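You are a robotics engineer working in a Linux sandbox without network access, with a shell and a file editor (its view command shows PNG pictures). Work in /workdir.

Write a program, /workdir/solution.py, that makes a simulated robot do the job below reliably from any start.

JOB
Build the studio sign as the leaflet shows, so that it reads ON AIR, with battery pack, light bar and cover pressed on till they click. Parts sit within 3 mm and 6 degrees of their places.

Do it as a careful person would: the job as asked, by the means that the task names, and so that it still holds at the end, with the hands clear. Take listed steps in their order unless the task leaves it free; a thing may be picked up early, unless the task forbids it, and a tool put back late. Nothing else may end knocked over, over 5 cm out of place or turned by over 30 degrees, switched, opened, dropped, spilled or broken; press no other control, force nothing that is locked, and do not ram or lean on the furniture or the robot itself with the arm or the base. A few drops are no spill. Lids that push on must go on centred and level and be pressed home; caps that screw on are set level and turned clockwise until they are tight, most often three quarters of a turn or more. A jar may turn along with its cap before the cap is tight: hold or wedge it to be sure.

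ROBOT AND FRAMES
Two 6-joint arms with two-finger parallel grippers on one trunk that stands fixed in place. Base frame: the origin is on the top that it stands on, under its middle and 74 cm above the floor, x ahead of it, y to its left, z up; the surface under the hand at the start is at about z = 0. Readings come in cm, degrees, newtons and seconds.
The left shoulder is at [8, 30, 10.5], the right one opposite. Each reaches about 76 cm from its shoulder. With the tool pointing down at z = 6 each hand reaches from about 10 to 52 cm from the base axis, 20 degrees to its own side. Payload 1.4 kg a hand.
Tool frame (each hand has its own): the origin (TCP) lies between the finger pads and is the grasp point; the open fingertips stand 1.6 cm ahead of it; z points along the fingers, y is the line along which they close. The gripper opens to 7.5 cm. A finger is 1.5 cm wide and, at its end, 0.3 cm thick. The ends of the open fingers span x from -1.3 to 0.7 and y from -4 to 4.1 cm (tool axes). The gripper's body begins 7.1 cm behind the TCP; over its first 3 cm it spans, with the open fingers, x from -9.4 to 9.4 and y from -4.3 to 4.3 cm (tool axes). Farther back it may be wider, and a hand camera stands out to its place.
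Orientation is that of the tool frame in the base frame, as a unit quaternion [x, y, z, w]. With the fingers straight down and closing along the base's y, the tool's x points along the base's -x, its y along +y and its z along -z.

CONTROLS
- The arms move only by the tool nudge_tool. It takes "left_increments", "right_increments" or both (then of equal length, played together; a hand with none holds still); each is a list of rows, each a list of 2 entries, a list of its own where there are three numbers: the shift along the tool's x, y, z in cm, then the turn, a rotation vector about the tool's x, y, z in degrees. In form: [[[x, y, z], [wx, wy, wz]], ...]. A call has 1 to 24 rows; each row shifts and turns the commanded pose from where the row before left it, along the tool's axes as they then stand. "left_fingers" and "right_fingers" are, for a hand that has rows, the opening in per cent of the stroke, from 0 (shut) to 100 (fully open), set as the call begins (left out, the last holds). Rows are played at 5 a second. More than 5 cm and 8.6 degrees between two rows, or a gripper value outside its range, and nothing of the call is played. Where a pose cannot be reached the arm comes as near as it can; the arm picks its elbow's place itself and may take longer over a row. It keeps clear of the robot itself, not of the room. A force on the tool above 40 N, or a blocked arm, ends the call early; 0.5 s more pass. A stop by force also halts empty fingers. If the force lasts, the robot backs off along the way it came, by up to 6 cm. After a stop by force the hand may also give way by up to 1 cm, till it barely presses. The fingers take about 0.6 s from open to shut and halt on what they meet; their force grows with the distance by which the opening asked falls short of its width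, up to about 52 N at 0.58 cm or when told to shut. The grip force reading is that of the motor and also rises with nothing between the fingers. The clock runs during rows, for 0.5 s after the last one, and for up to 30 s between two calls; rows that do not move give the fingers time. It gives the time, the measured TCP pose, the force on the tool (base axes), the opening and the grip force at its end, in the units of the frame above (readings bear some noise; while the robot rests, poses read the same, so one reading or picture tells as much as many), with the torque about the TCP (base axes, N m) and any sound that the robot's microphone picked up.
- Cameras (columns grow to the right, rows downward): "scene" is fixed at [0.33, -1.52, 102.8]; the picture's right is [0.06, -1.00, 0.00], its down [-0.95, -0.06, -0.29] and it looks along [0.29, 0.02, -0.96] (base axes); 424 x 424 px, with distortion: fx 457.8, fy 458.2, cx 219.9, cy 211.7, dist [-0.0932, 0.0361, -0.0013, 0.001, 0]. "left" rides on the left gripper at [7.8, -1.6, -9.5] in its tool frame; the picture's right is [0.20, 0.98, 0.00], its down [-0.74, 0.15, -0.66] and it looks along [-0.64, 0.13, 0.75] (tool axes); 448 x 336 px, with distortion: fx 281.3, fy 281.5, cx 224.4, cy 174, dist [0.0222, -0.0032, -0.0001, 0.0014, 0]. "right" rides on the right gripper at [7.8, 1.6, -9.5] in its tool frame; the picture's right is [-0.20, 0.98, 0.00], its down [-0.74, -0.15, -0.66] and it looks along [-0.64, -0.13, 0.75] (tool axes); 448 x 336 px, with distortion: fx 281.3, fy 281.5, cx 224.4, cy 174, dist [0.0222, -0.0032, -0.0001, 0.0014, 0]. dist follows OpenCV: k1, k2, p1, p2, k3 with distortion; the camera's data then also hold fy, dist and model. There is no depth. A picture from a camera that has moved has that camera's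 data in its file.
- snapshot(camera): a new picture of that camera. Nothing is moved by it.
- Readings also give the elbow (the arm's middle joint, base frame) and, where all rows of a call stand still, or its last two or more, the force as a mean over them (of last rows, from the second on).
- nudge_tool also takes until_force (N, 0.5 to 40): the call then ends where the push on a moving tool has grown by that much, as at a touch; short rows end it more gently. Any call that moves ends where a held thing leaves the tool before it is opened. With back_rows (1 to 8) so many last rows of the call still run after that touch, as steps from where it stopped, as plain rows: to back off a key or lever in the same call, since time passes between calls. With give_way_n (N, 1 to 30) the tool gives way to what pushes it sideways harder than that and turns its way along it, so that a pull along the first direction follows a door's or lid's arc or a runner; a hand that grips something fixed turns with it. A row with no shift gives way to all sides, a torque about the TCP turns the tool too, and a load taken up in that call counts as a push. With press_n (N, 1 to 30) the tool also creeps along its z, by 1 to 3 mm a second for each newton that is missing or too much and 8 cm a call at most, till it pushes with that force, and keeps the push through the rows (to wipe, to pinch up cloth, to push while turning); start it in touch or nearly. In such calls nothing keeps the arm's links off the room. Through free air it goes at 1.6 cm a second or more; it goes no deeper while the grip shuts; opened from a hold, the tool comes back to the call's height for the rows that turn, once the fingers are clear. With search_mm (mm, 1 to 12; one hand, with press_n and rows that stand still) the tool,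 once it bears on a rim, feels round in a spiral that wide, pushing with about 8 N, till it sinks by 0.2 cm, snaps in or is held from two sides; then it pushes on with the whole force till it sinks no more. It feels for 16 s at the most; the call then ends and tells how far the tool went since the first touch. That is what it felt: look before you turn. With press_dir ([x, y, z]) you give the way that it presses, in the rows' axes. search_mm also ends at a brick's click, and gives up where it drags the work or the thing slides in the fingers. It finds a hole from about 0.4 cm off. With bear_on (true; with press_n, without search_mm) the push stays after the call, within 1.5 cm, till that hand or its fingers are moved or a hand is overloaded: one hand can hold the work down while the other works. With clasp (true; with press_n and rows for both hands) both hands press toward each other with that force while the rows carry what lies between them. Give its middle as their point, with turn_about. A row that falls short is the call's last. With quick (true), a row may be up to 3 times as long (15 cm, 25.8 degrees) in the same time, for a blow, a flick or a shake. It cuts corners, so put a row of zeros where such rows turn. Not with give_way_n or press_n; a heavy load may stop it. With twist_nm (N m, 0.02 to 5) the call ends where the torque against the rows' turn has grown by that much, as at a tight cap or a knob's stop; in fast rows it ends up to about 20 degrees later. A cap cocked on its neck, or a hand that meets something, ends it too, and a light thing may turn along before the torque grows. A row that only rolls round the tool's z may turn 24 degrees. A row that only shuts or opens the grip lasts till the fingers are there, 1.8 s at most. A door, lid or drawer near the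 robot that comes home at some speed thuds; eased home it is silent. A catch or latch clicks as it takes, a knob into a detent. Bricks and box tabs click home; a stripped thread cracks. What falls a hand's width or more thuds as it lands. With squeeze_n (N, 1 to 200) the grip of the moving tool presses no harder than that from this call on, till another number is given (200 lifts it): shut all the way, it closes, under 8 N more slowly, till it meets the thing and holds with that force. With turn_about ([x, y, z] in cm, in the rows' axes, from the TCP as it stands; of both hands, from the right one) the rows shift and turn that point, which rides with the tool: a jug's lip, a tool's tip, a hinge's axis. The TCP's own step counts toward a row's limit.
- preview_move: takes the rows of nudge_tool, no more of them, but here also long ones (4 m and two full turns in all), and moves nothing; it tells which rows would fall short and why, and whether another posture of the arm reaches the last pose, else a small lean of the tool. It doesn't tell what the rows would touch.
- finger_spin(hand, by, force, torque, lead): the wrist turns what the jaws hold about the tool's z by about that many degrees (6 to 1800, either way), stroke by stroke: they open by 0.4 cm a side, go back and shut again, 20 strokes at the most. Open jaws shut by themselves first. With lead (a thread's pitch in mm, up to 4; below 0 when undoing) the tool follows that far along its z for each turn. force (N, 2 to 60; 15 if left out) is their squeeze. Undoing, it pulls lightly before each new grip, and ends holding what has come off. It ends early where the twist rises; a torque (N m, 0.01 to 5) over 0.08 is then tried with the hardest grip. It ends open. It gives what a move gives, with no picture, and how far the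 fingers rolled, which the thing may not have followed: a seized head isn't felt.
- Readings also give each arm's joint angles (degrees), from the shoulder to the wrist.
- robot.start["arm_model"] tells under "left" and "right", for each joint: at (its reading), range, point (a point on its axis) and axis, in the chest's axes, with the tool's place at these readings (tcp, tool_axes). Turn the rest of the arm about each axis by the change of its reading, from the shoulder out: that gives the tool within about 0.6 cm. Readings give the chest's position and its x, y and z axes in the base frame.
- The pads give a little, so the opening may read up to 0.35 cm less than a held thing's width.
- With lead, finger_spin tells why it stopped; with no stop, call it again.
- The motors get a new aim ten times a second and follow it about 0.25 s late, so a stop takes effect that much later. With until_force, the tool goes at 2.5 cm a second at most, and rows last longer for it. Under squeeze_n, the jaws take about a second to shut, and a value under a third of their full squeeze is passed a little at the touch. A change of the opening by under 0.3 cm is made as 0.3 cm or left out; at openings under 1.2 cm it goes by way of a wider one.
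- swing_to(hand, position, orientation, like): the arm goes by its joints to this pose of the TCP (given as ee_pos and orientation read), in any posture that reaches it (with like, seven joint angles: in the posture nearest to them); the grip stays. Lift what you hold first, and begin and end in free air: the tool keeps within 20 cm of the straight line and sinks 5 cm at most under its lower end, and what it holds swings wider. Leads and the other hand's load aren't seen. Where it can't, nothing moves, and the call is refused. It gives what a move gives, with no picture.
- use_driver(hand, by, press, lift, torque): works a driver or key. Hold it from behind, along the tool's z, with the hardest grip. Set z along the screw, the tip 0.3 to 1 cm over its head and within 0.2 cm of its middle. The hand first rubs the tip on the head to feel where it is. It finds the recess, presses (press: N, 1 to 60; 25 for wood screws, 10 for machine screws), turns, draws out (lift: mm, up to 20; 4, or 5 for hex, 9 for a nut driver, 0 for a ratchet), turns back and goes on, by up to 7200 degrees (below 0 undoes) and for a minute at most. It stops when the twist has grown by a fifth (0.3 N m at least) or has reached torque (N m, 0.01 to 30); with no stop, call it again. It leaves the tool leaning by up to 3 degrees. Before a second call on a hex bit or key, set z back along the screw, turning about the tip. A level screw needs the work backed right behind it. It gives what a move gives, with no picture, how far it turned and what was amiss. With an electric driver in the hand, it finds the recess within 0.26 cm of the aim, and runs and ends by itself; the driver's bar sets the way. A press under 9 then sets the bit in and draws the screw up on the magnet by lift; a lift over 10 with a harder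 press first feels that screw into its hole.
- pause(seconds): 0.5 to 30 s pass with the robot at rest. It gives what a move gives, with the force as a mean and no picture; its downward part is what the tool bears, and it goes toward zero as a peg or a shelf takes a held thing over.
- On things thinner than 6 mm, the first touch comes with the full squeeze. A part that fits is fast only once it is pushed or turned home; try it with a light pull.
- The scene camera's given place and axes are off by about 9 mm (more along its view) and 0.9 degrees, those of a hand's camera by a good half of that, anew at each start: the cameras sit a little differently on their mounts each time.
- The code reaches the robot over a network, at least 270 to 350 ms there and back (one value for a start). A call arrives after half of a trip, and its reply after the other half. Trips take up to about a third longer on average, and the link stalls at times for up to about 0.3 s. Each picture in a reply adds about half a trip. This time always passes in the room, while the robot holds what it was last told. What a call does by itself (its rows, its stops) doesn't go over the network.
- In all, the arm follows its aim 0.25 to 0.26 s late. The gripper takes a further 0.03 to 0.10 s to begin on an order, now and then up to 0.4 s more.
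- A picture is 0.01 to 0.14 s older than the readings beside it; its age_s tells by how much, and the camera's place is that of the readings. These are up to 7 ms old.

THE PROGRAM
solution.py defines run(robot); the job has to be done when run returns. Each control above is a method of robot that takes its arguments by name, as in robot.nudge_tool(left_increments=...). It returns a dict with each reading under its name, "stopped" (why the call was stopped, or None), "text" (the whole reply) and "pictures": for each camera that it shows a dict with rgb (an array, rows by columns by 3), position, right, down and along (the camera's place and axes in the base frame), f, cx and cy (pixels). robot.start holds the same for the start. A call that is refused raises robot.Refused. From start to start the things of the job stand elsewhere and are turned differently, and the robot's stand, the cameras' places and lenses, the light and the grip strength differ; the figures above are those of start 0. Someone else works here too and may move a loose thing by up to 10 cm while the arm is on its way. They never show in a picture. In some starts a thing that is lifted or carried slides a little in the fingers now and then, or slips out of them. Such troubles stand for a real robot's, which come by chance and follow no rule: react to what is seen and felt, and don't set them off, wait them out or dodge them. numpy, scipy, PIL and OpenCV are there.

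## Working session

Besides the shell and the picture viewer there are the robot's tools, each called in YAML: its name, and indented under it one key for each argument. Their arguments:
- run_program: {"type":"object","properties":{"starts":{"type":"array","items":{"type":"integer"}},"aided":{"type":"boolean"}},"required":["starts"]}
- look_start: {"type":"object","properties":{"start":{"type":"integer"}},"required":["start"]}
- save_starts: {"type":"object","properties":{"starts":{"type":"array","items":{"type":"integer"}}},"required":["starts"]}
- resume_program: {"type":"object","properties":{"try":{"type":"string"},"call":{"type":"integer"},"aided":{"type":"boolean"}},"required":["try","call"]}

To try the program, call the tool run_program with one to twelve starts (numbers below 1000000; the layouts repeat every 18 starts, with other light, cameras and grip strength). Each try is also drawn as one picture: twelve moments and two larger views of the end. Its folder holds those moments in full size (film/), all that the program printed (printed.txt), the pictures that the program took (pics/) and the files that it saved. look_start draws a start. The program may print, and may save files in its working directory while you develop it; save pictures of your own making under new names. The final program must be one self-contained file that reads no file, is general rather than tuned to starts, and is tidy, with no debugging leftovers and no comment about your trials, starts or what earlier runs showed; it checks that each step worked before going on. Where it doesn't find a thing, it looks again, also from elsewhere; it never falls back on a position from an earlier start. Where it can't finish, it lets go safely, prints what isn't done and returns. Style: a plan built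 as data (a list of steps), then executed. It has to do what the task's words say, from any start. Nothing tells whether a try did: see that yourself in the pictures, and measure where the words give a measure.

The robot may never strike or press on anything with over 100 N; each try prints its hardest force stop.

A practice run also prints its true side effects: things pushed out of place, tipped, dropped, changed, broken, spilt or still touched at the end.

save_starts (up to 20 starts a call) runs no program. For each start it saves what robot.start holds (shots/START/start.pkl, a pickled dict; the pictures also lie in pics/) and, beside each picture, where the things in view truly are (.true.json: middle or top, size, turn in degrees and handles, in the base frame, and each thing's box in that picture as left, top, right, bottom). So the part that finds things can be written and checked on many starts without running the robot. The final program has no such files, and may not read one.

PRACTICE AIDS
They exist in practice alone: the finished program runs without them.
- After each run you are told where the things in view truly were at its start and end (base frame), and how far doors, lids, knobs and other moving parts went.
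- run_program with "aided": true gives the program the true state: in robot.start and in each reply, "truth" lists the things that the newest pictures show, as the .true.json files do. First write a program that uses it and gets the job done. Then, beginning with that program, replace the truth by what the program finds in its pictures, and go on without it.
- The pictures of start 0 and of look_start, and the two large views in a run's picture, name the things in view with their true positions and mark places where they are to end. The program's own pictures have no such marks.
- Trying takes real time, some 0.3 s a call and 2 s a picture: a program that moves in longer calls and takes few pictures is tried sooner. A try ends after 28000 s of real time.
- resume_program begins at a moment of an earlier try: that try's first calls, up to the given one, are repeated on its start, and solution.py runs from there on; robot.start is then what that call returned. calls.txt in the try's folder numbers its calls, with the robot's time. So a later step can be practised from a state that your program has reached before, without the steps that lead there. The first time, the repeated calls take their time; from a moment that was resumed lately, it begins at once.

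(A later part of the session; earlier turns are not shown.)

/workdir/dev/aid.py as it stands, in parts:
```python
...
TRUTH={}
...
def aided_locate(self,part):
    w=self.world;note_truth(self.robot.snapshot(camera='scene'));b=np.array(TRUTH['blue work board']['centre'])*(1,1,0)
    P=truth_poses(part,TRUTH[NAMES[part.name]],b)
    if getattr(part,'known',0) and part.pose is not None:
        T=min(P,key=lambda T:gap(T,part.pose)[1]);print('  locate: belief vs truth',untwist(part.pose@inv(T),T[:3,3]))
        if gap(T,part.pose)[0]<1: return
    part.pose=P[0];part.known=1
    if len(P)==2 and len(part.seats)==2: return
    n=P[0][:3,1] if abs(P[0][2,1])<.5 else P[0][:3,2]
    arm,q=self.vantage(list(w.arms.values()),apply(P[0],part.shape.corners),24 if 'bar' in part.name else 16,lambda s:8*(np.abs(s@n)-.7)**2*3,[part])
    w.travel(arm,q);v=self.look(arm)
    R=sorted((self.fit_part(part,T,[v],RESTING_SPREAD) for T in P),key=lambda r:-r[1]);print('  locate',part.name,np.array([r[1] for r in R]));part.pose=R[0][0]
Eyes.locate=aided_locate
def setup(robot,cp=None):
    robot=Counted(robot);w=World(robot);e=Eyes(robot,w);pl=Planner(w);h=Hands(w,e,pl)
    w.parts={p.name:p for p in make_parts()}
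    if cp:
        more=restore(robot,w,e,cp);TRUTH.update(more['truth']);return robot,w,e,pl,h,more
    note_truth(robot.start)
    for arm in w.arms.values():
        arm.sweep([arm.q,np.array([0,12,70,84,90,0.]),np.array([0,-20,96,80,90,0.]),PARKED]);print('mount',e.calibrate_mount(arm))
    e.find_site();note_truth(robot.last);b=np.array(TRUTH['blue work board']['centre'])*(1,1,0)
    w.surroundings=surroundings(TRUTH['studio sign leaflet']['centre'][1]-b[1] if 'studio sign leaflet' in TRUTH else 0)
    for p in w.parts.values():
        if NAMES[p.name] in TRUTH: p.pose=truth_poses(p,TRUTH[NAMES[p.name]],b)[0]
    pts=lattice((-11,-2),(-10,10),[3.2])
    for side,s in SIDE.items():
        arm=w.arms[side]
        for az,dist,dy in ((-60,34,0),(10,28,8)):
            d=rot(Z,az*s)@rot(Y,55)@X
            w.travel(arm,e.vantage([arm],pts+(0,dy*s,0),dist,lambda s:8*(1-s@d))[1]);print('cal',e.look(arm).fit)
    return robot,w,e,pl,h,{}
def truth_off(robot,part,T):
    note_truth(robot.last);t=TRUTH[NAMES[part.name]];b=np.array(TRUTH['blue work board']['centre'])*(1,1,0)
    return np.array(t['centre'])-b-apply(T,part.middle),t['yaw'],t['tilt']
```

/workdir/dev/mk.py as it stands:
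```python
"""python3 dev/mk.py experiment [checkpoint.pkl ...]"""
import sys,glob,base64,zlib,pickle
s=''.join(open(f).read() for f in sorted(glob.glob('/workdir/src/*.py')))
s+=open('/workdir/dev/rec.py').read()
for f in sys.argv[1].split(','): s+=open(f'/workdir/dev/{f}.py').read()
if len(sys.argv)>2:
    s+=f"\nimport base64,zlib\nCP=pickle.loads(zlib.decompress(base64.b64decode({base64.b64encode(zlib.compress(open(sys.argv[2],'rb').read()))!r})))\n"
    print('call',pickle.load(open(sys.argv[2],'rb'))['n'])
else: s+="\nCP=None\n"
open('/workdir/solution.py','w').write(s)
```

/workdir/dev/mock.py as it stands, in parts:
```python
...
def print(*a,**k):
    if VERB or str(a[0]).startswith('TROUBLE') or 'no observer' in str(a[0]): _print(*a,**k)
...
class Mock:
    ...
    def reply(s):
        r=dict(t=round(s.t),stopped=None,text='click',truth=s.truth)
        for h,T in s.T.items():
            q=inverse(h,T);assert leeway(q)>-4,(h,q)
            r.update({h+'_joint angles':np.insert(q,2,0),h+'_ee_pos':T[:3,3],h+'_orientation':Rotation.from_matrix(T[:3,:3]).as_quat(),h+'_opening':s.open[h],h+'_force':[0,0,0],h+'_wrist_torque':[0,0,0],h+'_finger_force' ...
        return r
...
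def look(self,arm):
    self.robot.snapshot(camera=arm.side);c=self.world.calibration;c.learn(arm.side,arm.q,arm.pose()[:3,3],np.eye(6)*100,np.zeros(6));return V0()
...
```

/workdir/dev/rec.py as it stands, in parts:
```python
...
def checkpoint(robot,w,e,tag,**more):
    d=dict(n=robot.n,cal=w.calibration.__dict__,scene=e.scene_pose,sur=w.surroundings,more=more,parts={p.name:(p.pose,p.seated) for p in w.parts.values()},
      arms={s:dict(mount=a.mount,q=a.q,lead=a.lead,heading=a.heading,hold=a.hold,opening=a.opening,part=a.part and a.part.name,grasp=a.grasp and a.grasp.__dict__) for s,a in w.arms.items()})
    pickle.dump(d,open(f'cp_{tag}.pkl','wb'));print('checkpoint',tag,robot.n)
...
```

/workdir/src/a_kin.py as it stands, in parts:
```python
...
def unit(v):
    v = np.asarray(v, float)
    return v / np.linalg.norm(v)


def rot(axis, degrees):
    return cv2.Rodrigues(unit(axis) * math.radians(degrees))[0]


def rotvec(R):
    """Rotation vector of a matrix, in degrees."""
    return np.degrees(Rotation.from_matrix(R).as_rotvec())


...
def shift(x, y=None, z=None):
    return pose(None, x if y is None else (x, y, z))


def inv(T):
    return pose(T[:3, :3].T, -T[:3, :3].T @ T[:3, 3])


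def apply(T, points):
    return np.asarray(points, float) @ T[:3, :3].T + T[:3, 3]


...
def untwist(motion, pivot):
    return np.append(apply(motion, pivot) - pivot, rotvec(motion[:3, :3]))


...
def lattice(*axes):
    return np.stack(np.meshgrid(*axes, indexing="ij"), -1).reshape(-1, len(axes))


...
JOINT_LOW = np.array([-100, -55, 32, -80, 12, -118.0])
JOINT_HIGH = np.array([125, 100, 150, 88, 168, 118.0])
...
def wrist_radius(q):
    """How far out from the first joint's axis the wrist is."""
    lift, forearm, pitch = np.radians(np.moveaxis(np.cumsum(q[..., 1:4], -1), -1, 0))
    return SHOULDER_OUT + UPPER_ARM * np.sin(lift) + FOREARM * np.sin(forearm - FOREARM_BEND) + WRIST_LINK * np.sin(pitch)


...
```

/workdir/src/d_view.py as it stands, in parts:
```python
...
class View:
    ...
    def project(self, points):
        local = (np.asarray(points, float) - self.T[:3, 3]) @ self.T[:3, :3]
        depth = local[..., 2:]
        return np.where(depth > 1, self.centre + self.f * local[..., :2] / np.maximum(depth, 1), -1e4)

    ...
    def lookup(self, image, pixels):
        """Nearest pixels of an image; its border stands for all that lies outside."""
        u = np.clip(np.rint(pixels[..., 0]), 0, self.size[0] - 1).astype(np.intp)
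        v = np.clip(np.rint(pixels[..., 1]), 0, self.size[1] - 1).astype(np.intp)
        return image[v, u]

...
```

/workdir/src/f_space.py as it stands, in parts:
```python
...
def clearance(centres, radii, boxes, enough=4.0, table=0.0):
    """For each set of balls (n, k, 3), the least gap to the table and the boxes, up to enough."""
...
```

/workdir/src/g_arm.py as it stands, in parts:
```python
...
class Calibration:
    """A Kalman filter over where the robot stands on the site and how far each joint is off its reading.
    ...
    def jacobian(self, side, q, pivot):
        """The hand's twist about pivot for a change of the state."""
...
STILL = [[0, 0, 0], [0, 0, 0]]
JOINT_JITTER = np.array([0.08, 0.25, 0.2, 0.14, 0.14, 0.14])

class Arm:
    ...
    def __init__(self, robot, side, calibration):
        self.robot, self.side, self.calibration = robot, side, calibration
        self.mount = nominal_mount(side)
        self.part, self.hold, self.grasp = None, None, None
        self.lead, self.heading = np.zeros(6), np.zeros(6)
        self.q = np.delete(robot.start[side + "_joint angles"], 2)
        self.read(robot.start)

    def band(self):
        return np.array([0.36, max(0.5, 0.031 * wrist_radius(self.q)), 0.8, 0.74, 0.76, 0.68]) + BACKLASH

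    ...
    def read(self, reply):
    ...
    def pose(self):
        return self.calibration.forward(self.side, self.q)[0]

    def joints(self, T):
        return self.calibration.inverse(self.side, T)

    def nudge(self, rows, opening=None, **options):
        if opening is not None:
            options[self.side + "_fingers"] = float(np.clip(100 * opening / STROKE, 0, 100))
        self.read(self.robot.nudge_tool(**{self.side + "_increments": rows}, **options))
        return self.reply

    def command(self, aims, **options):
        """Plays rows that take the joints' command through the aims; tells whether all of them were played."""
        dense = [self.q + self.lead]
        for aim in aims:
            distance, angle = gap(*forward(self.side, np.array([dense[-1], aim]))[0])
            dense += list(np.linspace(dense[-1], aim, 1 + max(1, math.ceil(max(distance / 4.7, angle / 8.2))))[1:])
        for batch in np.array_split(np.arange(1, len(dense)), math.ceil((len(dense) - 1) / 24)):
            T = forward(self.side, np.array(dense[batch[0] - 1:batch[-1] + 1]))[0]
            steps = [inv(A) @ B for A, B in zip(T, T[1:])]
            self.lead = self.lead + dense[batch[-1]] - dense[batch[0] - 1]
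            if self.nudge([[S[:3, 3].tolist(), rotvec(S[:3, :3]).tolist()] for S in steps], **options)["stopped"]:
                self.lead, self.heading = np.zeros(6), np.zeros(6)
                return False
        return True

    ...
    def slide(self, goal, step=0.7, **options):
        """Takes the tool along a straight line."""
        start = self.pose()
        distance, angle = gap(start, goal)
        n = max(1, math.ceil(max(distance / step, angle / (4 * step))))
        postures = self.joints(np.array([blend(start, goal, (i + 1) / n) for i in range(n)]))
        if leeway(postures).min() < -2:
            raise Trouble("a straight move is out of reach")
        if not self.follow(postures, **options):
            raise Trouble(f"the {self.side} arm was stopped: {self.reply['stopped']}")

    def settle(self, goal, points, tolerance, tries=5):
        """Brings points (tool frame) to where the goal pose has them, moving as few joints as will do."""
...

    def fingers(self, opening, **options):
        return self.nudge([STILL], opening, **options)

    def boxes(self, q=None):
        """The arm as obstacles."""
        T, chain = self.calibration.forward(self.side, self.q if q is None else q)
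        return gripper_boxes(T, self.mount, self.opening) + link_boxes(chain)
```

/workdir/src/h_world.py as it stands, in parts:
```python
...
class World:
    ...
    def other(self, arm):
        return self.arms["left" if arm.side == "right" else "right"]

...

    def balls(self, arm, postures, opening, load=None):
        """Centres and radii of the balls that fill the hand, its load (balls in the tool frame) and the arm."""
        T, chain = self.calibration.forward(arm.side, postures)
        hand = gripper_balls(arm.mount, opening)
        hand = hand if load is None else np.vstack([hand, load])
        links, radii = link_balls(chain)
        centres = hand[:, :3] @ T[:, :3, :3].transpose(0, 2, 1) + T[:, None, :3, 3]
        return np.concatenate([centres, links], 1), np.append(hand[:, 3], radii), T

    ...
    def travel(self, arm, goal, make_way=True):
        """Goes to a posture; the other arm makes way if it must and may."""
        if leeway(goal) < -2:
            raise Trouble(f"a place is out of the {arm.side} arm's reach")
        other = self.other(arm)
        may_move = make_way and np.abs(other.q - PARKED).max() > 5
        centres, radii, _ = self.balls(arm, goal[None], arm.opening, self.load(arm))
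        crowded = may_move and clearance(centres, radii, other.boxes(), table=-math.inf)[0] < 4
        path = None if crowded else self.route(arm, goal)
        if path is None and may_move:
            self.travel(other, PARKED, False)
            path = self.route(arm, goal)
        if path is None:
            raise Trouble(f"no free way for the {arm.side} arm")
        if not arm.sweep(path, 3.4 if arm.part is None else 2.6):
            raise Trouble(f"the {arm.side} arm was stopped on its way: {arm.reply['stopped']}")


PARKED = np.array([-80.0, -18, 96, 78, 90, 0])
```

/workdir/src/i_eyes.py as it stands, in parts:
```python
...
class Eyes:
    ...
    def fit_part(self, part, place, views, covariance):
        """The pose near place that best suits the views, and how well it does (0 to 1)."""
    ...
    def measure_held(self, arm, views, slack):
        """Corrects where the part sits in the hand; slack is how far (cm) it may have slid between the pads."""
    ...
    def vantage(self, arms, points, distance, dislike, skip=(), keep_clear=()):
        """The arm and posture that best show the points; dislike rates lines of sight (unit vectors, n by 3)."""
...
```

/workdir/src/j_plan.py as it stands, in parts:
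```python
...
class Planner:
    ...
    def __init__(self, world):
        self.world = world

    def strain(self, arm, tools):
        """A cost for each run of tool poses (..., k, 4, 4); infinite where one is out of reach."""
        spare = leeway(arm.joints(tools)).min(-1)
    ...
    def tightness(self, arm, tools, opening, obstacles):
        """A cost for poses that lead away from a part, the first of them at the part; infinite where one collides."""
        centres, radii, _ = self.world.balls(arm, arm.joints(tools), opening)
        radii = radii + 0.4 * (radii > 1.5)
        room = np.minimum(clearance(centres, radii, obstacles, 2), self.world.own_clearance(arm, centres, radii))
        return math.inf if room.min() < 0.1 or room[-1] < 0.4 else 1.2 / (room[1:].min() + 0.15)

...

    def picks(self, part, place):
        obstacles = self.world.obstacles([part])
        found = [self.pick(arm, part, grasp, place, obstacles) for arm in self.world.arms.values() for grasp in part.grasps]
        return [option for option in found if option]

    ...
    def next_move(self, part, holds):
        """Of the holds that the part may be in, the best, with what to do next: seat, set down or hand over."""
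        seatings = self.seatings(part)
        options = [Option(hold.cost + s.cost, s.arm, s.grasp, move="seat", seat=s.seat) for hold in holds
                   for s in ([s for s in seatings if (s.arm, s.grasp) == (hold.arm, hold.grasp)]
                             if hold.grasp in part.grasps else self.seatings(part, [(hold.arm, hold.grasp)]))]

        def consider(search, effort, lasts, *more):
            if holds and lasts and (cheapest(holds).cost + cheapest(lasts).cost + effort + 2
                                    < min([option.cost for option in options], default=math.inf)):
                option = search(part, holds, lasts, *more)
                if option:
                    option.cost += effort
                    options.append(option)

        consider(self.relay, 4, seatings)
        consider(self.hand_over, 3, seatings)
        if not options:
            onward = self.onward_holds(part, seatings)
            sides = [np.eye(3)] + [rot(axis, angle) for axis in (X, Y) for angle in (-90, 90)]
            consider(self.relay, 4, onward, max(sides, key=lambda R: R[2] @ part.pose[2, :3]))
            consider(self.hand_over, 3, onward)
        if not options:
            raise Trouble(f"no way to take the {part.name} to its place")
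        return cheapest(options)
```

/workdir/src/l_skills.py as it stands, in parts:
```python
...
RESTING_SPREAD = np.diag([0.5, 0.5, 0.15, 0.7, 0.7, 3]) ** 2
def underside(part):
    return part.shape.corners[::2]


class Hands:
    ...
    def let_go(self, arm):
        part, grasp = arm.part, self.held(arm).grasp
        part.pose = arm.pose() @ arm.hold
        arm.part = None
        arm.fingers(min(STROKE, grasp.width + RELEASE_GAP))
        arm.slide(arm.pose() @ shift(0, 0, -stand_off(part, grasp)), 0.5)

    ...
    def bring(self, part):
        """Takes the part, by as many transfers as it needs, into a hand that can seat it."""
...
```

```bash
cd /workdir && python3 - <<'E'
p='src/g_arm.py';s=open(p).read()
s=s.replace("0.031 * wrist_radius(self.q)), 0.8, 0.74","0.031 * wrist_radius(self.q)), 1.0, 0.74")
s=s.replace('''JOINT_JITTER =''','''JOINT_STIFFNESS = np.array([1.4, 1.4, 1.4, 0.175, 0.175, 0.175])
JOINT_JITTER =''')
s=s.replace('''            if self.nudge([[S[:3, 3].tolist(), rotvec(S[:3, :3]).tolist()] for S in steps], **options)["stopped"]:
                self.lead, self.heading = np.zeros(6), np.zeros(6)
                return False
''','''            reply = self.nudge([[S[:3, 3].tolist(), rotvec(S[:3, :3]).tolist()] for S in steps], **options)
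            self.hitch = reply["stopped"] or ("out of reach" if "out of reach" in reply["text"] else None)
            if self.hitch:
                self.lead, self.heading = np.zeros(6), np.zeros(6)
                return False
''')
s=s.replace("was stopped: {self.reply['stopped']}","was stopped: {self.hitch}")
s=s.replace('''    def fingers(self''','''    def push(self, point, forces):
        """Bears on what the tool touches at a point (tool frame) with each of the forces (N) in turn."""
        here = apply(self.pose(), point)
        J = self.calibration.jacobian(self.side, self.q, here)[:, Calibration.LASTING[self.side]]
        yielding = np.linalg.solve(J, np.append(unit(np.sum(forces, 0)), (0, 0, 0)))
        self.heading = np.zeros(6)
        leads = np.degrees(np.array(forces) @ J[:3] / 100) / JOINT_STIFFNESS + np.clip(2 * yielding, -1, 1) * self.band()
        return self.command(np.clip(self.q + leads, JOINT_LOW - 2, JOINT_HIGH + 2))

    def relax(self):
        self.heading = np.zeros(6)
        self.command([self.q + self.lead / 2, self.q])

    def fingers(self''')
s=s.replace("        self.part, self.hold, self.grasp = None, None, None","        self.part, self.hold, self.grasp, self.hitch = None, None, None, None")
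open(p,'w').write(s)
p='src/h_world.py';s=open(p).read()
s=s.replace("on its way: {arm.reply['stopped']}","on its way: {arm.hitch}")
s=s.replace('''    def balls(self''','''    def rooted(self, arm):
        """What an arm leaves in the way even when it is parked, with the berth that the robot gives it."""
        return [(T, half + 1.2) for T, half in arm.boxes(PARKED)[7:10]]

    def balls(self''')
open(p,'w').write(s)
p='src/j_plan.py';s=open(p).read()
s=s.replace("""        room = np.minimum(clearance(centres, radii, obstacles, 2), self""","""        obstacles = obstacles + self.rooted[self.world.other(arm).side]
        room = np.minimum(clearance(centres, radii, obstacles, 2), self""")
s=s.replace("""        self.world = world

    def strain""","""        self.world = world
        self.rooted = None

    def strain""")
s=s.replace("""    def picks(self, part, place):
""","""    def survey(self):
        self.rooted = {side: self.world.rooted(arm) for side, arm in self.world.arms.items()}

    def picks(self, part, place):
        self.survey()
""")
s=s.replace("""        seatings = self.seatings(part)
        options""","""        self.survey()
        seatings = self.seatings(part)
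        options""")
open(p,'w').write(s)
p='dev/aid.py';s=open(p).read()
s=s.replace("""    R=sorted((self.fit_part(part,T,[v],RESTING_SPREAD) for T in P),key=lambda r:-r[1])""","""    def led(T):
        if 'bar' not in part.name or T[:3,2]@unit(v.T[:3,3]-T[:3,3])<.15: return 0
        c=v.lookup(v.rgb,v.project(apply(T,lattice(np.arange(-8.8,9,1.6),[0],[2.2]))));y=np.median((c[:,1]-c[:,2])/c.sum(1));print('  led',y);return .3 if y>.06 else -.3
    R=sorted(((T,f+led(T)) for T,f in (self.fit_part(part,T,[v],RESTING_SPREAD) for T in P)),key=lambda r:-r[1])""")
s=s.replace("""            w.travel(arm,e.vantage([arm],pts+(0,dy*s,0),dist,lambda s:8*(1-s@d))[1]);print('cal',e.look(arm).fit)""","""            q=e.vantage([arm],pts+(0,dy*s,0),dist,lambda s:8*(1-s@d))[1]
            if q is not None: w.travel(arm,q);print('cal',e.look(arm).fit)""")
open(p,'w').write(s)
E
cat > dev/e9.py <<'E'
def errors(arm,target):
    P=arm.pose()@arm.hold;return untwist(P@inv(target),target[:3,3])
def wiggle(force,share=.25,turns=2):
    ramp=[-Z*force*s for s in (.6,1)]
    return ramp+[force*(share*rot(Z,72*k)@X-Z) for k in range(5*turns)]+[-Z*force]
def hover(robot,w,e,arm,part,seat):
    target=shift(0,0,part.depth+.5)@seat
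    arm.slide(shift(0,0,.5)@target@inv(arm.hold))
    for k in range(3):
        r=arm.settle(target@inv(arm.hold),apply(arm.hold,underside(part)),.1,3)
        h0=arm.hold;v=e.look(arm);f=e.measure_held(arm,[v],.15)
        print('  hover settle %.2f fits %.2f %.2f'%(r,v.fit,f),'dhold',untwist(arm.hold@inv(h0),h0[:3,3]),'err',errors(arm,target),'truth',truth_off(robot,part,arm.pose()@arm.hold))
        if np.abs(apply(arm.pose()@arm.hold,underside(part))-apply(target,underside(part)))[:,:2].max()<.12: break
def insert(robot,w,e,h,arm,part,seat):
    def show(t): print('  ',t,errors(arm,seat),'F',arm.reply[arm.side+'_force'])
    arm.slide(shift(0,0,part.depth-.5)@seat@inv(arm.hold),.25,touching=True);show('touch')
    for f in (4,8,13):
        if errors(arm,seat)[2]<part.depth-.45: break
        arm.push(arm.hold[:3,3],wiggle(f));show(f)
    e.look(arm);print('   truth',truth_off(robot,part,seat))
    if errors(arm,seat)[2]>part.depth-.4: return False
    if part.depth>2:
        for d in (5,2,.5,-.5): arm.slide(shift(0,0,d)@seat@inv(arm.hold),.4,touching=True);show(d)
    for f in (12,18,24,30,35) if part.clicks else (5,):
        arm.push(arm.hold[:3,3],[-Z*f*.8,-Z*f,-Z*f]);show(f)
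        if 'click' in arm.reply['text']: break
    arm.relax();show('relaxed')
    h.let_go(arm);v=e.look(arm);print('  result',truth_off(robot,part,seat));part.pose=seat;return True
def run(robot):
    robot,w,e,pl,h,more=setup(robot)
    for name in ['battery pack','light bar','red panel','cover']:
        part=w.parts[name];print('==',name)
        for k in range(2):
          try:
            arm,seat=h.bring(part)
            w.travel(arm,arm.joints(shift(0,0,part.depth+2.5)@seat@inv(arm.hold)))
            h0=arm.hold;v=e.look(arm);print('  staging',v.fit,e.measure_held(arm,[v],.3),untwist(arm.hold@inv(h0),h0[:3,3]))
            checkpoint(robot,w,e,name.split()[-1],truth=TRUTH,seat=seat,side=arm.side,name=name)
            for k in range(3):
                hover(robot,w,e,arm,part,seat)
                if insert(robot,w,e,h,arm,part,seat): break
                arm.relax()
            else: return
            break
          except Trouble as x: print('TROUBLE',x)
E
python3 dev/mk.py aid,e9; python3 dev/mock.py 1 3 2>&1 | tail
```

```text
start 1 t 194 calls 74 pics 24 cpu 3
start 3 t 213 calls 82 pics 26 cpu 4
```

run_program:
  starts: [1,3,6,12]
  aided: true

```text
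start 1: the program ran to its end; ended at 328 s after 180 calls; force stops 1, the hardest at 43 N; side effects: none; picture: runs/017_start1/film.png
truly, at the start (base frame, cm): o-shaped letter middle [19.6, 11.8, 2.9], turned 88.0 degrees; n-shaped letter middle [53.6, 29.2, 0.6], turned 114.0 degrees; a-shaped letter middle [49.7, 20.8, 3.5], turned 132.0 degrees; i-shaped letter middle [43.8, 28.1, 3.5], turned 130.0 degrees; r-shaped letter middle [26.6, 35.2, 0.6], turned 146.0 degrees; red panel middle [35.5, -22.3, 4.9], turned 0.0 degrees; light bar middle [39.5, 0.0, 1.7], turned -90.0 degrees; battery pack middle [45.1, 2.6, 2.0], turned 155.0 degrees; sign cover middle [35.5, -33.5, 1.9], turned 0.0 degrees; field recorder middle [48.0, 38.5, 3.1], turned -90.0 degrees; blue lead middle [33.4, 49.5, 0.3]; purple t-shirt middle [36.3, -51.2, 4.4], its own corners (two of the hem, then the upper outer ends) [[35.5, -41.8, 0.3], [38.1, -52.2, 0.2], [23.4, -43.1, 1.2], [42.2, -44.3, 0.1]], the middle of its top edge [33.1, -62.2, 0.5], 12% lying open; headphone amp middle [48.0, 51.5, 3.7], turned -90.0 degrees; purple lead middle [25.5, 49.5, 0.3]; blue work board middle [35.5, -4.0, 1.3], turned -90.0 degrees; sign plinth middle [29.1, -4.0, 6.1], turned -90.0 degrees
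truly, at the end (base frame, cm): o-shaped letter middle [12.6, 19.4, 0.6], turned 4.0 degrees; n-shaped letter middle [53.6, 29.2, 0.6], turned 114.0 degrees; a-shaped letter middle [49.7, 20.9, 3.5], turned 132.0 degrees; i-shaped letter middle [43.8, 28.2, 3.5], turned 130.0 degrees; r-shaped letter middle [26.6, 35.2, 0.6], turned 146.0 degrees; red panel middle [19.8, -0.4, 0.7], turned 90.0 degrees; light bar middle [28.8, -3.9, 3.4], turned -90.0 degrees; battery pack middle [32.1, -3.9, 3.9], turned 90.0 degrees; sign cover middle [36.8, -30.7, 1.9], turned 4.0 degrees; sign plinth middle [29.2, -3.9, 6.1], turned -90.0 degrees; blue work board middle [35.5, -3.9, 1.3], turned -90.0 degrees; purple lead middle [25.5, 49.5, 0.3]; purple plug middle [23.4, 63.4, 0.6], turned 0.0 degrees; purple plug middle [27.6, 63.4, 0.6], turned 0.0 degrees; blue lead middle [33.4, 49.5, 0.3]; blue plug middle [31.4, 64.5, 0.7], turned 0.0 degrees

start 3: the program ran to its end; ended at 147 s after 87 calls; force stops 0; side effects: sign battery is still touched; picture: runs/017_start3/film.png
truly, at the start (base frame, cm): o-shaped letter middle [17.4, 15.5, 2.9], turned 151.0 degrees; n-shaped letter middle [49.3, 29.2, 3.5], turned 85.0 degrees; a-shaped letter middle [40.1, 22.1, 3.5], turned 131.0 degrees; i-shaped letter middle [33.9, 35.2, 0.6], turned -154.0 degrees; r-shaped letter middle [17.3, 25.1, 0.6], turned 77.0 degrees; red panel middle [35.5, -22.3, 4.9], turned 0.0 degrees; light bar middle [46.5, 8.1, 1.3], turned -83.0 degrees; battery pack middle [43.7, -6.6, 2.0], turned -116.0 degrees; sign cover middle [35.5, -33.5, 1.9], turned 0.0 degrees; field recorder middle [48.0, 38.5, 3.1], turned -90.0 degrees; purple t-shirt middle [36.3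, -51.2, 4.4], its own corners (two of the hem, then the upper outer ends) [[35.5, -41.8, 0.3], [38.1, -52.2, 0.2], [23.4, -43.1, 1.2], [42.2, -44.3, 0.1]], the middle of its top edge [33.1, -62.2, 0.5], 12% lying open; blue lead middle [33.4, 49.5, 0.3]; headphone amp middle [48.0, 51.5, 3.7], turned -90.0 degrees; purple lead middle [25.5, 49.5, 0.3]; blue work board middle [35.5, -4.0, 1.3], turned -90.0 degrees; sign plinth middle [29.1, -4.0, 6.1], turned -90.0 degrees
truly, at the end (base frame, cm): o-shaped letter middle [17.4, 15.5, 2.9], turned 151.0 degrees; n-shaped letter middle [49.3, 29.2, 3.5], turned 85.0 degrees; a-shaped letter middle [40.1, 22.1, 3.5], turned 131.0 degrees; i-shaped letter middle [33.9, 35.2, 0.6], turned -154.0 degrees; r-shaped letter middle [17.3, 25.1, 0.6], turned 77.0 degrees; red panel middle [35.5, -22.3, 4.9], turned 0.0 degrees; light bar middle [46.5, 8.1, 1.3], turned -83.0 degrees; battery pack middle [32.1, -4.2, 4.6], turned -90.0 degrees; sign cover middle [35.5, -33.5, 1.9], turned 0.0 degrees; sign plinth middle [29.2, -4.0, 6.1], turned -90.0 degrees; blue work board middle [35.5, -4.0, 1.3], turned -90.0 degrees; purple lead middle [25.5, 49.5, 0.3]; studio sign leaflet middle [61.8, -6.7, 13.3], turned -91.0 degrees; blue lead middle [33.4, 49.5, 0.3]; headphone amp middle [48.0, 51.5, 3.7], turned -90.0 degrees; field recorder middle [48.0, 38.5, 3.1], turned -90.0 degrees

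start 6: the program ran to its end; ended at 263 s after 151 calls; force stops 0; side effects: sign bar is still touched; picture: runs/017_start6/film.png
truly, at the start (base frame, cm): o-shaped letter middle [32.4, -6.3, 3.5], turned 153.0 degrees; n-shaped letter middle [41.0, 4.5, 3.5], turned -99.0 degrees; a-shaped letter middle [48.2, 3.0, 3.5], turned 33.0 degrees; i-shaped letter middle [35.5, 7.0, 3.5], turned -90.0 degrees; r-shaped letter middle [12.3, 5.6, 2.9], turned 94.0 degrees; red panel middle [35.5, -42.3, 4.9], turned 0.0 degrees; light bar middle [45.1, -16.9, 1.3], turned 110.0 degrees; battery pack middle [42.7, -36.9, 2.0], turned 78.0 degrees; sign cover middle [35.5, -53.5, 1.9], turned 0.0 degrees; headphone amp middle [48.0, 31.5, 3.7], turned -90.0 degrees; blue lead middle [33.4, 29.5, 0.3]; blue work board middle [35.5, -24.0, 1.3], turned -90.0 degrees; sign plinth middle [29.1, -24.0, 6.1], turned -90.0 degrees; field recorder middle [48.0, 18.5, 3.1], turned -90.0 degrees; purple lead middle [25.5, 29.5, 0.3]; blue plug middle [35.6, 44.5, 0.7], turned 0.0 degrees
truly, at the end (base frame, cm): n-shaped letter middle [41.0, 4.5, 3.5], turned -99.0 degrees; a-shaped letter middle [48.2, 3.0, 3.5], turned 33.0 degrees; i-shaped letter middle [35.5, 7.0, 3.5], turned -90.0 degrees; r-shaped letter middle [12.3, 5.6, 2.9], turned 94.0 degrees; red panel middle [35.5, -42.3, 4.9], turned 0.0 degrees; light bar middle [28.8, -23.8, 3.8], turned 90.0 degrees; battery pack middle [32.1, -24.0, 3.6], turned -90.0 degrees; sign cover middle [35.5, -53.5, 1.9], turned 0.0 degrees; sign plinth middle [29.2, -24.0, 6.1], turned -90.0 degrees; blue work board middle [35.5, -24.0, 1.3], turned -90.0 degrees; studio sign leaflet middle [61.6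, -28.5, 13.3], turned -90.0 degrees; purple t-shirt middle [36.3, -71.2, 4.4], its own corners (two of the hem, then the upper outer ends) [[35.5, -61.8, 0.3], [38.1, -72.2, 0.2], [23.4, -63.1, 1.2], [42.2, -64.3, 0.1]], the middle of its top edge [33.1, -82.2, 0.5], 12% lying open; field recorder middle [48.0, 18.5, 3.1], turned -90.0 degrees

start 12: the program ran to its end; ended at 327 s after 163 calls; force stops 0; side effects: none; picture: runs/017_start12/film.png
truly, at the start (base frame, cm): o-shaped letter middle [24.5, 23.0, 3.5], turned 42.0 degrees; n-shaped letter middle [53.4, 33.4, 0.6], turned -76.0 degrees; a-shaped letter middle [44.3, 39.5, 3.5], turned 162.0 degrees; i-shaped letter middle [39.7, 28.5, 3.5], turned -40.0 degrees; r-shaped letter middle [13.7, 45.8, 2.9], turned 130.0 degrees; red panel middle [35.5, -12.3, 4.9], turned 0.0 degrees; light bar middle [44.8, 1.1, 1.3], turned 98.0 degrees; battery pack middle [36.9, -16.8, 2.0], turned -138.0 degrees; sign cover middle [35.5, -23.5, 1.9], turned 0.0 degrees; purple t-shirt middle [36.2, -41.2, 4.3], its own corners (two of the hem, then the upper outer ends) [[35.5, -31.8, 0.3], [38.1, -42.2, 0.2], [23.3, -33.2, 1.2], [42.2, -34.3, 0.1]], the middle of its top edge [33.1, -52.2, 0.5], 12% lying open; field recorder middle [48.0, 48.5, 3.1], turned -90.0 degrees; blue work board middle [35.5, 6.0, 1.3], turned -90.0 degrees; sign plinth middle [29.1, 6.0, 6.1], turned -90.0 degrees; studio sign leaflet middle [61.0, 6.0, 13.3], turned -90.0 degrees; blue lead middle [33.4, 59.5, 0.3]; headphone amp middle [48.0, 61.5, 3.7], turned -90.0 degrees
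truly, at the end (base frame, cm): o-shaped letter middle [24.5, 23.0, 3.5], turned 42.0 degrees; n-shaped letter middle [53.4, 33.4, 0.6], turned -76.0 degrees; a-shaped letter middle [44.3, 39.5, 3.5], turned 162.0 degrees; i-shaped letter middle [39.7, 28.5, 3.5], turned -40.0 degrees; r-shaped letter middle [13.7, 45.8, 2.9], turned 130.0 degrees; red panel middle [35.5, -12.3, 4.9], turned 0.0 degrees; light bar middle [42.8, 2.6, 1.3], turned 109.0 degrees; battery pack middle [32.1, 6.0, 3.8], turned 90.0 degrees; sign cover middle [27.2, 6.0, 11.3], turned 90.0 degrees; sign plinth middle [29.1, 6.0, 6.1], turned -90.0 degrees; blue work board middle [35.5, 6.0, 1.3], turned -90.0 degrees; purple lead middle [25.5, 59.5, 0.3]; blue lead middle [33.4, 59.5, 0.3]; purple plug middle [23.4, 73.4, 0.6], turned 0.0 degrees; studio sign leaflet middle [61.0, 6.0, 13.3], turned -90.0 degrees; purple plug middle [27.6, 73.4, 0.6], turned 0.0 degrees
```

```bash
cd /workdir; sed 's/array//g; s/  */ /g' runs/017_start1/log.txt | cut -c1-230 | tail -n +7
```

```text
== battery pack
 pick fit 0.92 [ 0.08 -0.08 -0.15 0.05 -0.26 -0.48]
 pick fit 0.93 [ 0.06 0.09 -0.05 -0.07 0.06 -0.42]
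 settle 0.11201928381690605
 closed battery pack 3.2 3.13 56.7
 off [ 0.13 -0.05 0.16 0.42 0.2 0.11]
battery pack left seat 1.6 [-0.26 0. -0.97] 72.4
 staging 0.786505211582081 0.891975543716458 [ 0.06 0.01 -0.08 -0.03 -0.02 0.05]
checkpoint pack 38
 hover settle 0.18 fits 0.80 0.94 dhold [ 0.02 -0.01 -0.02 0.03 0.16 0.02] err [ 0.1 -0.05 -0.07 0.18 -0.67 -0.17] truth (([0.04, 0.06, 0.07]), 90.0, 1)
 touch [ 0.03 0.12 0.53 -0.09 0.07 0.3 ] F [-0.7, -0.3, 3.5]
 4 [ 0.04 0.11 0.43 -0.14 0.03 0.3 ] F [0.7, -1.6, 6.2]
 8 [ 0. 0.14 0.2 -0.07 0.1 0.3 ] F [1.3, -1.2, 9.3]
 truth (([0.03, 0. , 0.35]), 90.0, 0)
 12 [-0.06 0.09 0.12 -0.05 0.16 0.3 ] F [-2.1, 3.2, 10.8]
 18 [-0.09 0.12 -0.12 -0.02 0.19 0.29] F [0.7, -1.4, 21.0]
 24 [-0.24 0.29 -0.37 0.33 0.53 0.26] F [1.0, -1.0, 25.0]
 30 [-0.35 0.36 -0.86 0.57 0.86 0.24] F [2.3, -1.9, 32.1]
 ! 52 nudge_tool stopped in row 3 (left hand): the arm was blocked (hand on something outside); the commanded pose is now the measured one ['stops so far: 1', 'stopped in row 3 (left hand): the arm was blocked (hand on something o
 35 [-0.13 0.06 -0.07 -0.48 0.07 0.23] F [0.6, 0.0, 4.4]
 ! 53 nudge_tool None ['stops so far: 1']
 relaxed [-0.12 0.05 -0.04 -0.52 0.04 0.22] F [-0.4, 1.2, 4.0]
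 ! 54 nudge_tool None ['stops so far: 1']
 ! 55 nudge_tool None ['stops so far: 1']
 result (([0.03, 0. , 0.15]), 90.0, 1)
== light bar
 ! 58 nudge_tool None ['stops so far: 1']
 ! 59 nudge_tool None ['stops so far: 1']
 ! 60 nudge_tool None ['stops so far: 1']
 ! 61 nudge_tool None ['stops so far: 1']
 pick fit 0.91 [ 0.03 0. -0.05 0.07 0.07 -0.01]
 ! 63 nudge_tool None ['stops so far: 1']
 pick fit 0.91 [ 0. 0.02 -0.02 0.14 0.06 0.08]
 ! 65 nudge_tool None ['stops so far: 1']
 pick fit 0.91 [-0. 0.04 -0.01 0.12 0.01 0. ]
 ! 67 nudge_tool None ['stops so far: 1']
 ! 68 nudge_tool None ['stops so far: 1']
 ! 69 nudge_tool None ['stops so far: 1']
 ! 70 nudge_tool None ['stops so far: 1']
 settle 0.10318610610511153
 ! 71 nudge_tool None ['stops so far: 1']
 closed light bar 1.4 1.3 56.2
 off [-0.02 -0.03 -0.07 -0.99 0.52 -2.51]
 ! 72 nudge_tool None ['stops so far: 1']
light bar right seat 5.5 [-0.26 0. -0.97] 138.5
 ! 73 nudge_tool None ['stops so far: 1']
 staging 0.9117162400130551 0.8690924224748608 [-0.14 -0.03 -0.02 0.19 -0.43 -0.36]
checkpoint bar 74
 ! 75 nudge_tool None ['stops so far: 1']
 ! 76 nudge_tool None ['stops so far: 1']
 ! 77 nudge_tool None ['stops so far: 1']
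 ! 78 nudge_tool None ['stops so far: 1']
 hover settle 0.18 fits 0.87 0.89 dhold [ 0.01 -0. -0.02 0.23 -0.02 -0.03] err [-0.1 0.04 -0.21 0.1 1.39 0.11] truth (([-0.01, -0.03, 0.01]), -90.0, 2)
 ! 80 nudge_tool None ['stops so far: 1']
 touch [ 0.14 -0.09 0.62 -0.25 -0.18 0.01] F [6.1, 5.5, 0.6]
 ! 81 nudge_tool None ['stops so far: 1']
 4 [ 0.1 -0.09 0.11 -0.37 0.05 0.03] F [-1.0, 0.1, 1.3]
 truth (([0.02, 0. , 0.15]), -90.0, 1)
 ! 83 nudge_tool None ['stops so far: 1']
 12 [-0.01 0.1 -0.04 -0.12 0.1 0.27] F [-1.0, -0.3, 12.2]
 ! 84 nudge_tool None ['stops so far: 1']
 18 [-0.07 0.13 -0.14 -0.06 0.32 0.32] F [0.9, 0.3, 18.8]
 ! 85 nudge_tool None ['stops so far: 1']
 24 [-0.15 0.08 -0.31 -0.07 0.45 0.34] F [-0.8, 0.0, 22.8]
 ! 86 nudge_tool None ['stops so far: 1']
 30 [-0.3 -0.07 -0.77 -0.16 0.64 0.35] F [-0.3, -0.6, 29.1]
 ! 87 nudge_tool None ['stops so far: 1']
 35 [-0.33 -0.06 -0.9 -0.04 0.68 0.37] F [0.8, 0.2, 34.4]
 ! 88 nudge_tool None ['stops so far: 1']
 relaxed [-0.03 0.17 -0.09 0.73 -0.31 0.32] F [0.5, 1.5, 4.6]
 ! 89 nudge_tool None ['stops so far: 1']
 ! 90 nudge_tool None ['stops so far: 1']
 result (([ 0.02, 0. , -0.05]), -90.0, 0)
== red panel
 ! 93 nudge_tool None ['stops so far: 1']
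 locate red panel [0.65 0.65 0.38 0.38]
 ! 95 nudge_tool None ['stops so far: 1']
 ! 96 nudge_tool None ['stops so far: 1']
 pick fit 0.65 [-0.16 -0.19 -0.07 -0.49 0.23 0.05]
 ! 98 nudge_tool None ['stops so far: 1']
 ! 99 nudge_tool None ['stops so far: 1']
 settle 0.11788842627850984
 ! 100 nudge_tool None ['stops so far: 1']
 closed red panel 0.4 0.32 57.0
 off [-0.04 -0.14 -0. 0.76 -0.22 -0.07]
 ! 101 nudge_tool None ['stops so far: 1']
red panel right seat 1.8 [-0.5 0. -0.87] 191.8
 ! 102 nudge_tool None ['stops so far: 1']
 staging 0.7662204579884668 0.7928847926266523 [ 0.37 0.07 0.37 -0.36 0.37 0.22]
checkpoint panel 103
 ! 104 nudge_tool None ['stops so far: 1']
 ! 105 nudge_tool None ['stops so far: 1']
 ! 106 nudge_tool None ['stops so far: 1']
 ! 107 nudge_tool None ['stops so far: 1']
 hover settle 0.28 fits 0.83 0.78 dhold [ 0.03 0.04 -0.03 -0.22 0.3 0.07] err [-0.28 -0.03 0.11 0.12 0.6 0.25] truth (([ 0.15, 0.34, -0.88]), 90.0, 1)
 ! 109 nudge_tool None ['stops so far: 1']
 ! 110 nudge_tool None ['stops so far: 1']
 ! 111 nudge_tool None ['stops so far: 1']
 hover settle 0.19 fits 0.82 0.81 dhold [-0.02 0.02 0.02 -0.21 -0.28 -0.19] err [-0.25 -0.02 0.11 0.36 -0.27 0.34] truth (([ 0.09, 0.35, -0.88]), 90.0, 1)
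 ! 113 nudge_tool None ['stops so far: 1']
 ! 114 nudge_tool None ['stops so far: 1']
 ! 115 nudge_tool None ['stops so far: 1']
 hover settle 0.19 fits 0.81 0.79 dhold [ 0.07 0.03 0.01 -0.25 0.29 -0.1 ] err [-0.24 -0.09 0.08 -0.12 -1.28 0.27] truth (([ 0.16, 0.38, -0.75]), 90.0, 2)
 ! 117 nudge_tool None ['stops so far: 1']
 touch [-0.15 -0.05 8.81 1.01 -0.02 0.18] F [-2.3, -8.3, 13.4]
 ! 118 nudge_tool None ['stops so far: 1']
 4 [-0.23 -0.13 8.63 1.14 -0.13 0.16] F [-0.9, -7.5, 7.5]
 ! 119 nudge_tool None ['stops so far: 1']
 8 [-0.41 -0.84 7.73 -0.45 0.3 -0.09] F [-2.4, -7.3, 8.7]
 truth (([-0.18, 0. , 7. ]), 90.0, 8)
 ! 121 nudge_tool None ['stops so far: 1']
 5 [ 0.1 -1.47 6.08 -2.12 -0.51 -0.92] F [0.1, -12.3, 21.4]
 ! 122 nudge_tool None ['stops so far: 1']
 2 [ 0.34 -1.28 5.31 -0.42 -2.06 -1.71] F [-3.0, -17.3, 33.5]
 ! 123 nudge_tool stopped in row 13 (right hand): the force on the tool passed its limit at 43 N (the readings are from after the stop); the commanded pose is now the measured one ['stops so far: 2, the hardest at 43 N', 'stopped 
TROUBLE the right arm was stopped: stopped in row 13 (right hand): the force on the tool passed its limit at 43 N (the readings are from after the stop); the commanded pose is now the measured one
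red panel right seat 1.6 [-0.5 0. -0.87] 232.9
 ! 124 nudge_tool None ['stops so far: 2, the hardest at 43 N']
 staging 0.8125760289804888 0.7574380604399384 [-1.07 -0.04 0.33 0.5 -7.7 0.63]
checkpoint panel 125
 ! 126 nudge_tool None ['stops so far: 2, the hardest at 43 N']
 ! 127 nudge_tool None ['stops so far: 2, the hardest at 43 N']
 ! 128 nudge_tool None ['stops so far: 2, the hardest at 43 N']
 ! 129 nudge_tool None ['stops so far: 2, the hardest at 43 N']
 hover settle 0.49 fits 0.86 0.73 dhold [-0.2 0.05 -0. -0.29 -1.31 0.31] err [-0.05 0.4 0.32 2.1 3. -0.28] truth (([ 0.14, 0.36, -1.08]), 90.0, 6)
 ! 131 nudge_tool None ['stops so far: 2, the hardest at 43 N']
 ! 132 nudge_tool None ['stops so far: 2, the hardest at 43 N']
 ! 133 nudge_tool None ['stops so far: 2, the hardest at 43 N']
 hover settle 0.23 fits 0.86 0.64 dhold [-0.14 -0.01 0.07 0.13 -1.1 -0.06] err [ 0.08 -0.02 -0.19 0.55 1.83 0.08] truth (([ 0.1 , 0.56, -1.07]), 91.0, 8)
 ! 135 nudge_tool None ['stops so far: 2, the hardest at 43 N']
 touch [-0.02 -0.78 7.26 -1.75 0.88 -0.56] F [5.0, 2.2, 5.9]
 truth (([0.12, 0.5 , 6.1 ]), 90.0, 16)
 ! 137 nudge_tool None ['stops so far: 2, the hardest at 43 N']
 5 [-0.12 -0.67 5.2 -0.67 0.35 -0.94] F [4.4, 1.2, 10.7]
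 ! 138 nudge_tool None ['stops so far: 2, the hardest at 43 N']
 2 [ 0.11 -0.36 4.49 1.44 -1.32 -1.02] F [-1.1, -4.3, 24.5]
 ! 139 nudge_tool None ['stops so far: 2, the hardest at 43 N']
 0.5 [ 0.26 -0.13 4.3 2.83 -2.3 -1.32] F [-2.2, -5.5, 32.7]
 ! 140 nudge_tool None ['stops so far: 2, the hardest at 43 N']
 -0.5 [ 0.34 0.03 4.21 3.77 -2.93 -1.38] F [-5.5, -9.4, 32.7]
 ! 141 nudge_tool None ['stops so far: 2, the hardest at 43 N']
 5 [ 0.46 0.08 4.94 4.69 -3.43 -2.11] F [-0.4, -0.8, 16.3]
 ! 142 nudge_tool None ['stops so far: 2, the hardest at 43 N']
 relaxed [ 0.51 0.1 5.06 4.79 -3.55 -2.14] F [-0.4, -0.2, 7.3]
 ! 143 nudge_tool None ['stops so far: 2, the hardest at 43 N']
 ! 144 nudge_tool None ['stops so far: 2, the hardest at 43 N']
 result (([0.12, 1.3 , 4.4 ]), 90.0, 27)
== cover
 ! 147 nudge_tool None ['stops so far: 2, the hardest at 43 N']
 ! 148 nudge_tool None ['stops so far: 2, the hardest at 43 N']
 pick fit 0.98 [-0.11 0.06 0.08 -0.1 0. 0.01]
 ! 150 nudge_tool None ['stops so far: 2, the hardest at 43 N']
 pick fit 0.98 [ 0.04 -0.01 -0.03 -0.01 -0.07 0.06]
 ! 152 nudge_tool None ['stops so far: 2, the hardest at 43 N']
 ! 153 nudge_tool None ['stops so far: 2, the hardest at 43 N']
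 settle 0.07715650164293182
 ! 154 nudge_tool None ['stops so far: 2, the hardest at 43 N']
 closed cover 5.4 5.35 57.0
 off [ 0.01 -0.05 -0.04 0.19 -0.16 -0.4 ]
 ! 155 nudge_tool None ['stops so far: 2, the hardest at 43 N']
cover right seat 1.4 [ 0.26 0. -0.97] 290.1
 ! 156 nudge_tool stopped in row 5 (right hand): the held thing left the tool; the commanded pose is now the measured one ['stops so far: 2, the hardest at 43 N', 'stopped in row 5 (right hand): the held thing left the tool; the c
TROUBLE the right arm was stopped on its way: stopped in row 5 (right hand): the held thing left the tool; the commanded pose is now the measured one
cover right seat 1.4 [ 0.26 0. -0.97] 292.8
 ! 157 nudge_tool None ['stops so far: 2, the hardest at 43 N']
 staging 0.8318658361606281 0.10669669316917006 [-0. 0. 0. 0. 0. 0.]
checkpoint cover 158
 ! 159 nudge_tool None ['stops so far: 2, the hardest at 43 N']
 ! 160 nudge_tool None ['stops so far: 2, the hardest at 43 N']
 hover settle 0.05 fits 0.81 0.08 dhold [-0. 0. 0. 0. 0. 0.] err [-0.15 0.1 -0.06 0.15 0.28 -0.12] truth (([ 9.77, -26.9 , -10.61]), 4.0, 0)
 ! 162 nudge_tool None ['stops so far: 2, the hardest at 43 N']
 ! 163 nudge_tool None ['stops so far: 2, the hardest at 43 N']
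 ! 164 nudge_tool None ['stops so far: 2, the hardest at 43 N']
 hover settle 0.09 fits 0.81 0.08 dhold [-0. 0. 0. 0. 0. 0.] err [-0.08 0.01 -0.11 0. 0.17 -0.24] truth (([ 9.7 , -26.81, -10.56]), 4.0, 0)
 ! 166 nudge_tool None ['stops so far: 2, the hardest at 43 N']
 ! 167 nudge_tool None ['stops so far: 2, the hardest at 43 N']
 ! 168 nudge_tool None ['stops so far: 2, the hardest at 43 N']
 hover settle 0.23 fits 0.81 0.09 dhold [-0. 0. 0. 0. 0. 0.] err [-0.03 0.02 -0.26 0.1 0.05 -0.2 ] truth (([ 9.65, -26.82, -10.41]), 4.0, 0)
 ! 170 nudge_tool None ['stops so far: 2, the hardest at 43 N']
 touch [-0.01 -0.14 0.14 -0.36 -0.06 -0.13] F [0.1, 0.1, 1.6]
 truth (([ 9.62, -26.8 , -9.37]), 4.0, 0)
 ! 172 nudge_tool None ['stops so far: 2, the hardest at 43 N']
 12 [-0.71 -1.15 -1.57 -3.12 1.94 -0.36] F [0.2, 0.5, 3.3]
 ! 173 nudge_tool None ['stops so far: 2, the hardest at 43 N']
 18 [-1.84 -2.59 -4.21 -7.71 5.49 -0.34] F [1.3, 0.2, 2.4]
 ! 174 nudge_tool None ['stops so far: 2, the hardest at 43 N']
 24 [ -2.8 -3.79 -7.13 -11.66 8.64 -0.3 ] F [0.2, 0.0, 8.9]
 ! 175 nudge_tool None ['stops so far: 2, the hardest at 43 N']
 30 [ -2.93 -3.93 -7.52 -11.97 8.95 -0.26] F [0.9, 2.4, 30.4]
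 ! 176 nudge_tool None ['stops so far: 2, the hardest at 43 N']
 35 [ -2.96 -3.98 -7.82 -12.33 9.22 -0.24] F [1.6, 2.7, 34.8]
 ! 177 nudge_tool None ['stops so far: 2, the hardest at 43 N']
 relaxed [ -2.83 -3.79 -7.23 -11.6 8.69 -0.24] F [-2.5, -1.2, 3.3]
 ! 178 nudge_tool None ['stops so far: 2, the hardest at 43 N']
 ! 179 nudge_tool None ['stops so far: 2, the hardest at 43 N']
 result (([ 9.62, -26.8 , -9.37]), 4.0, 0)
```

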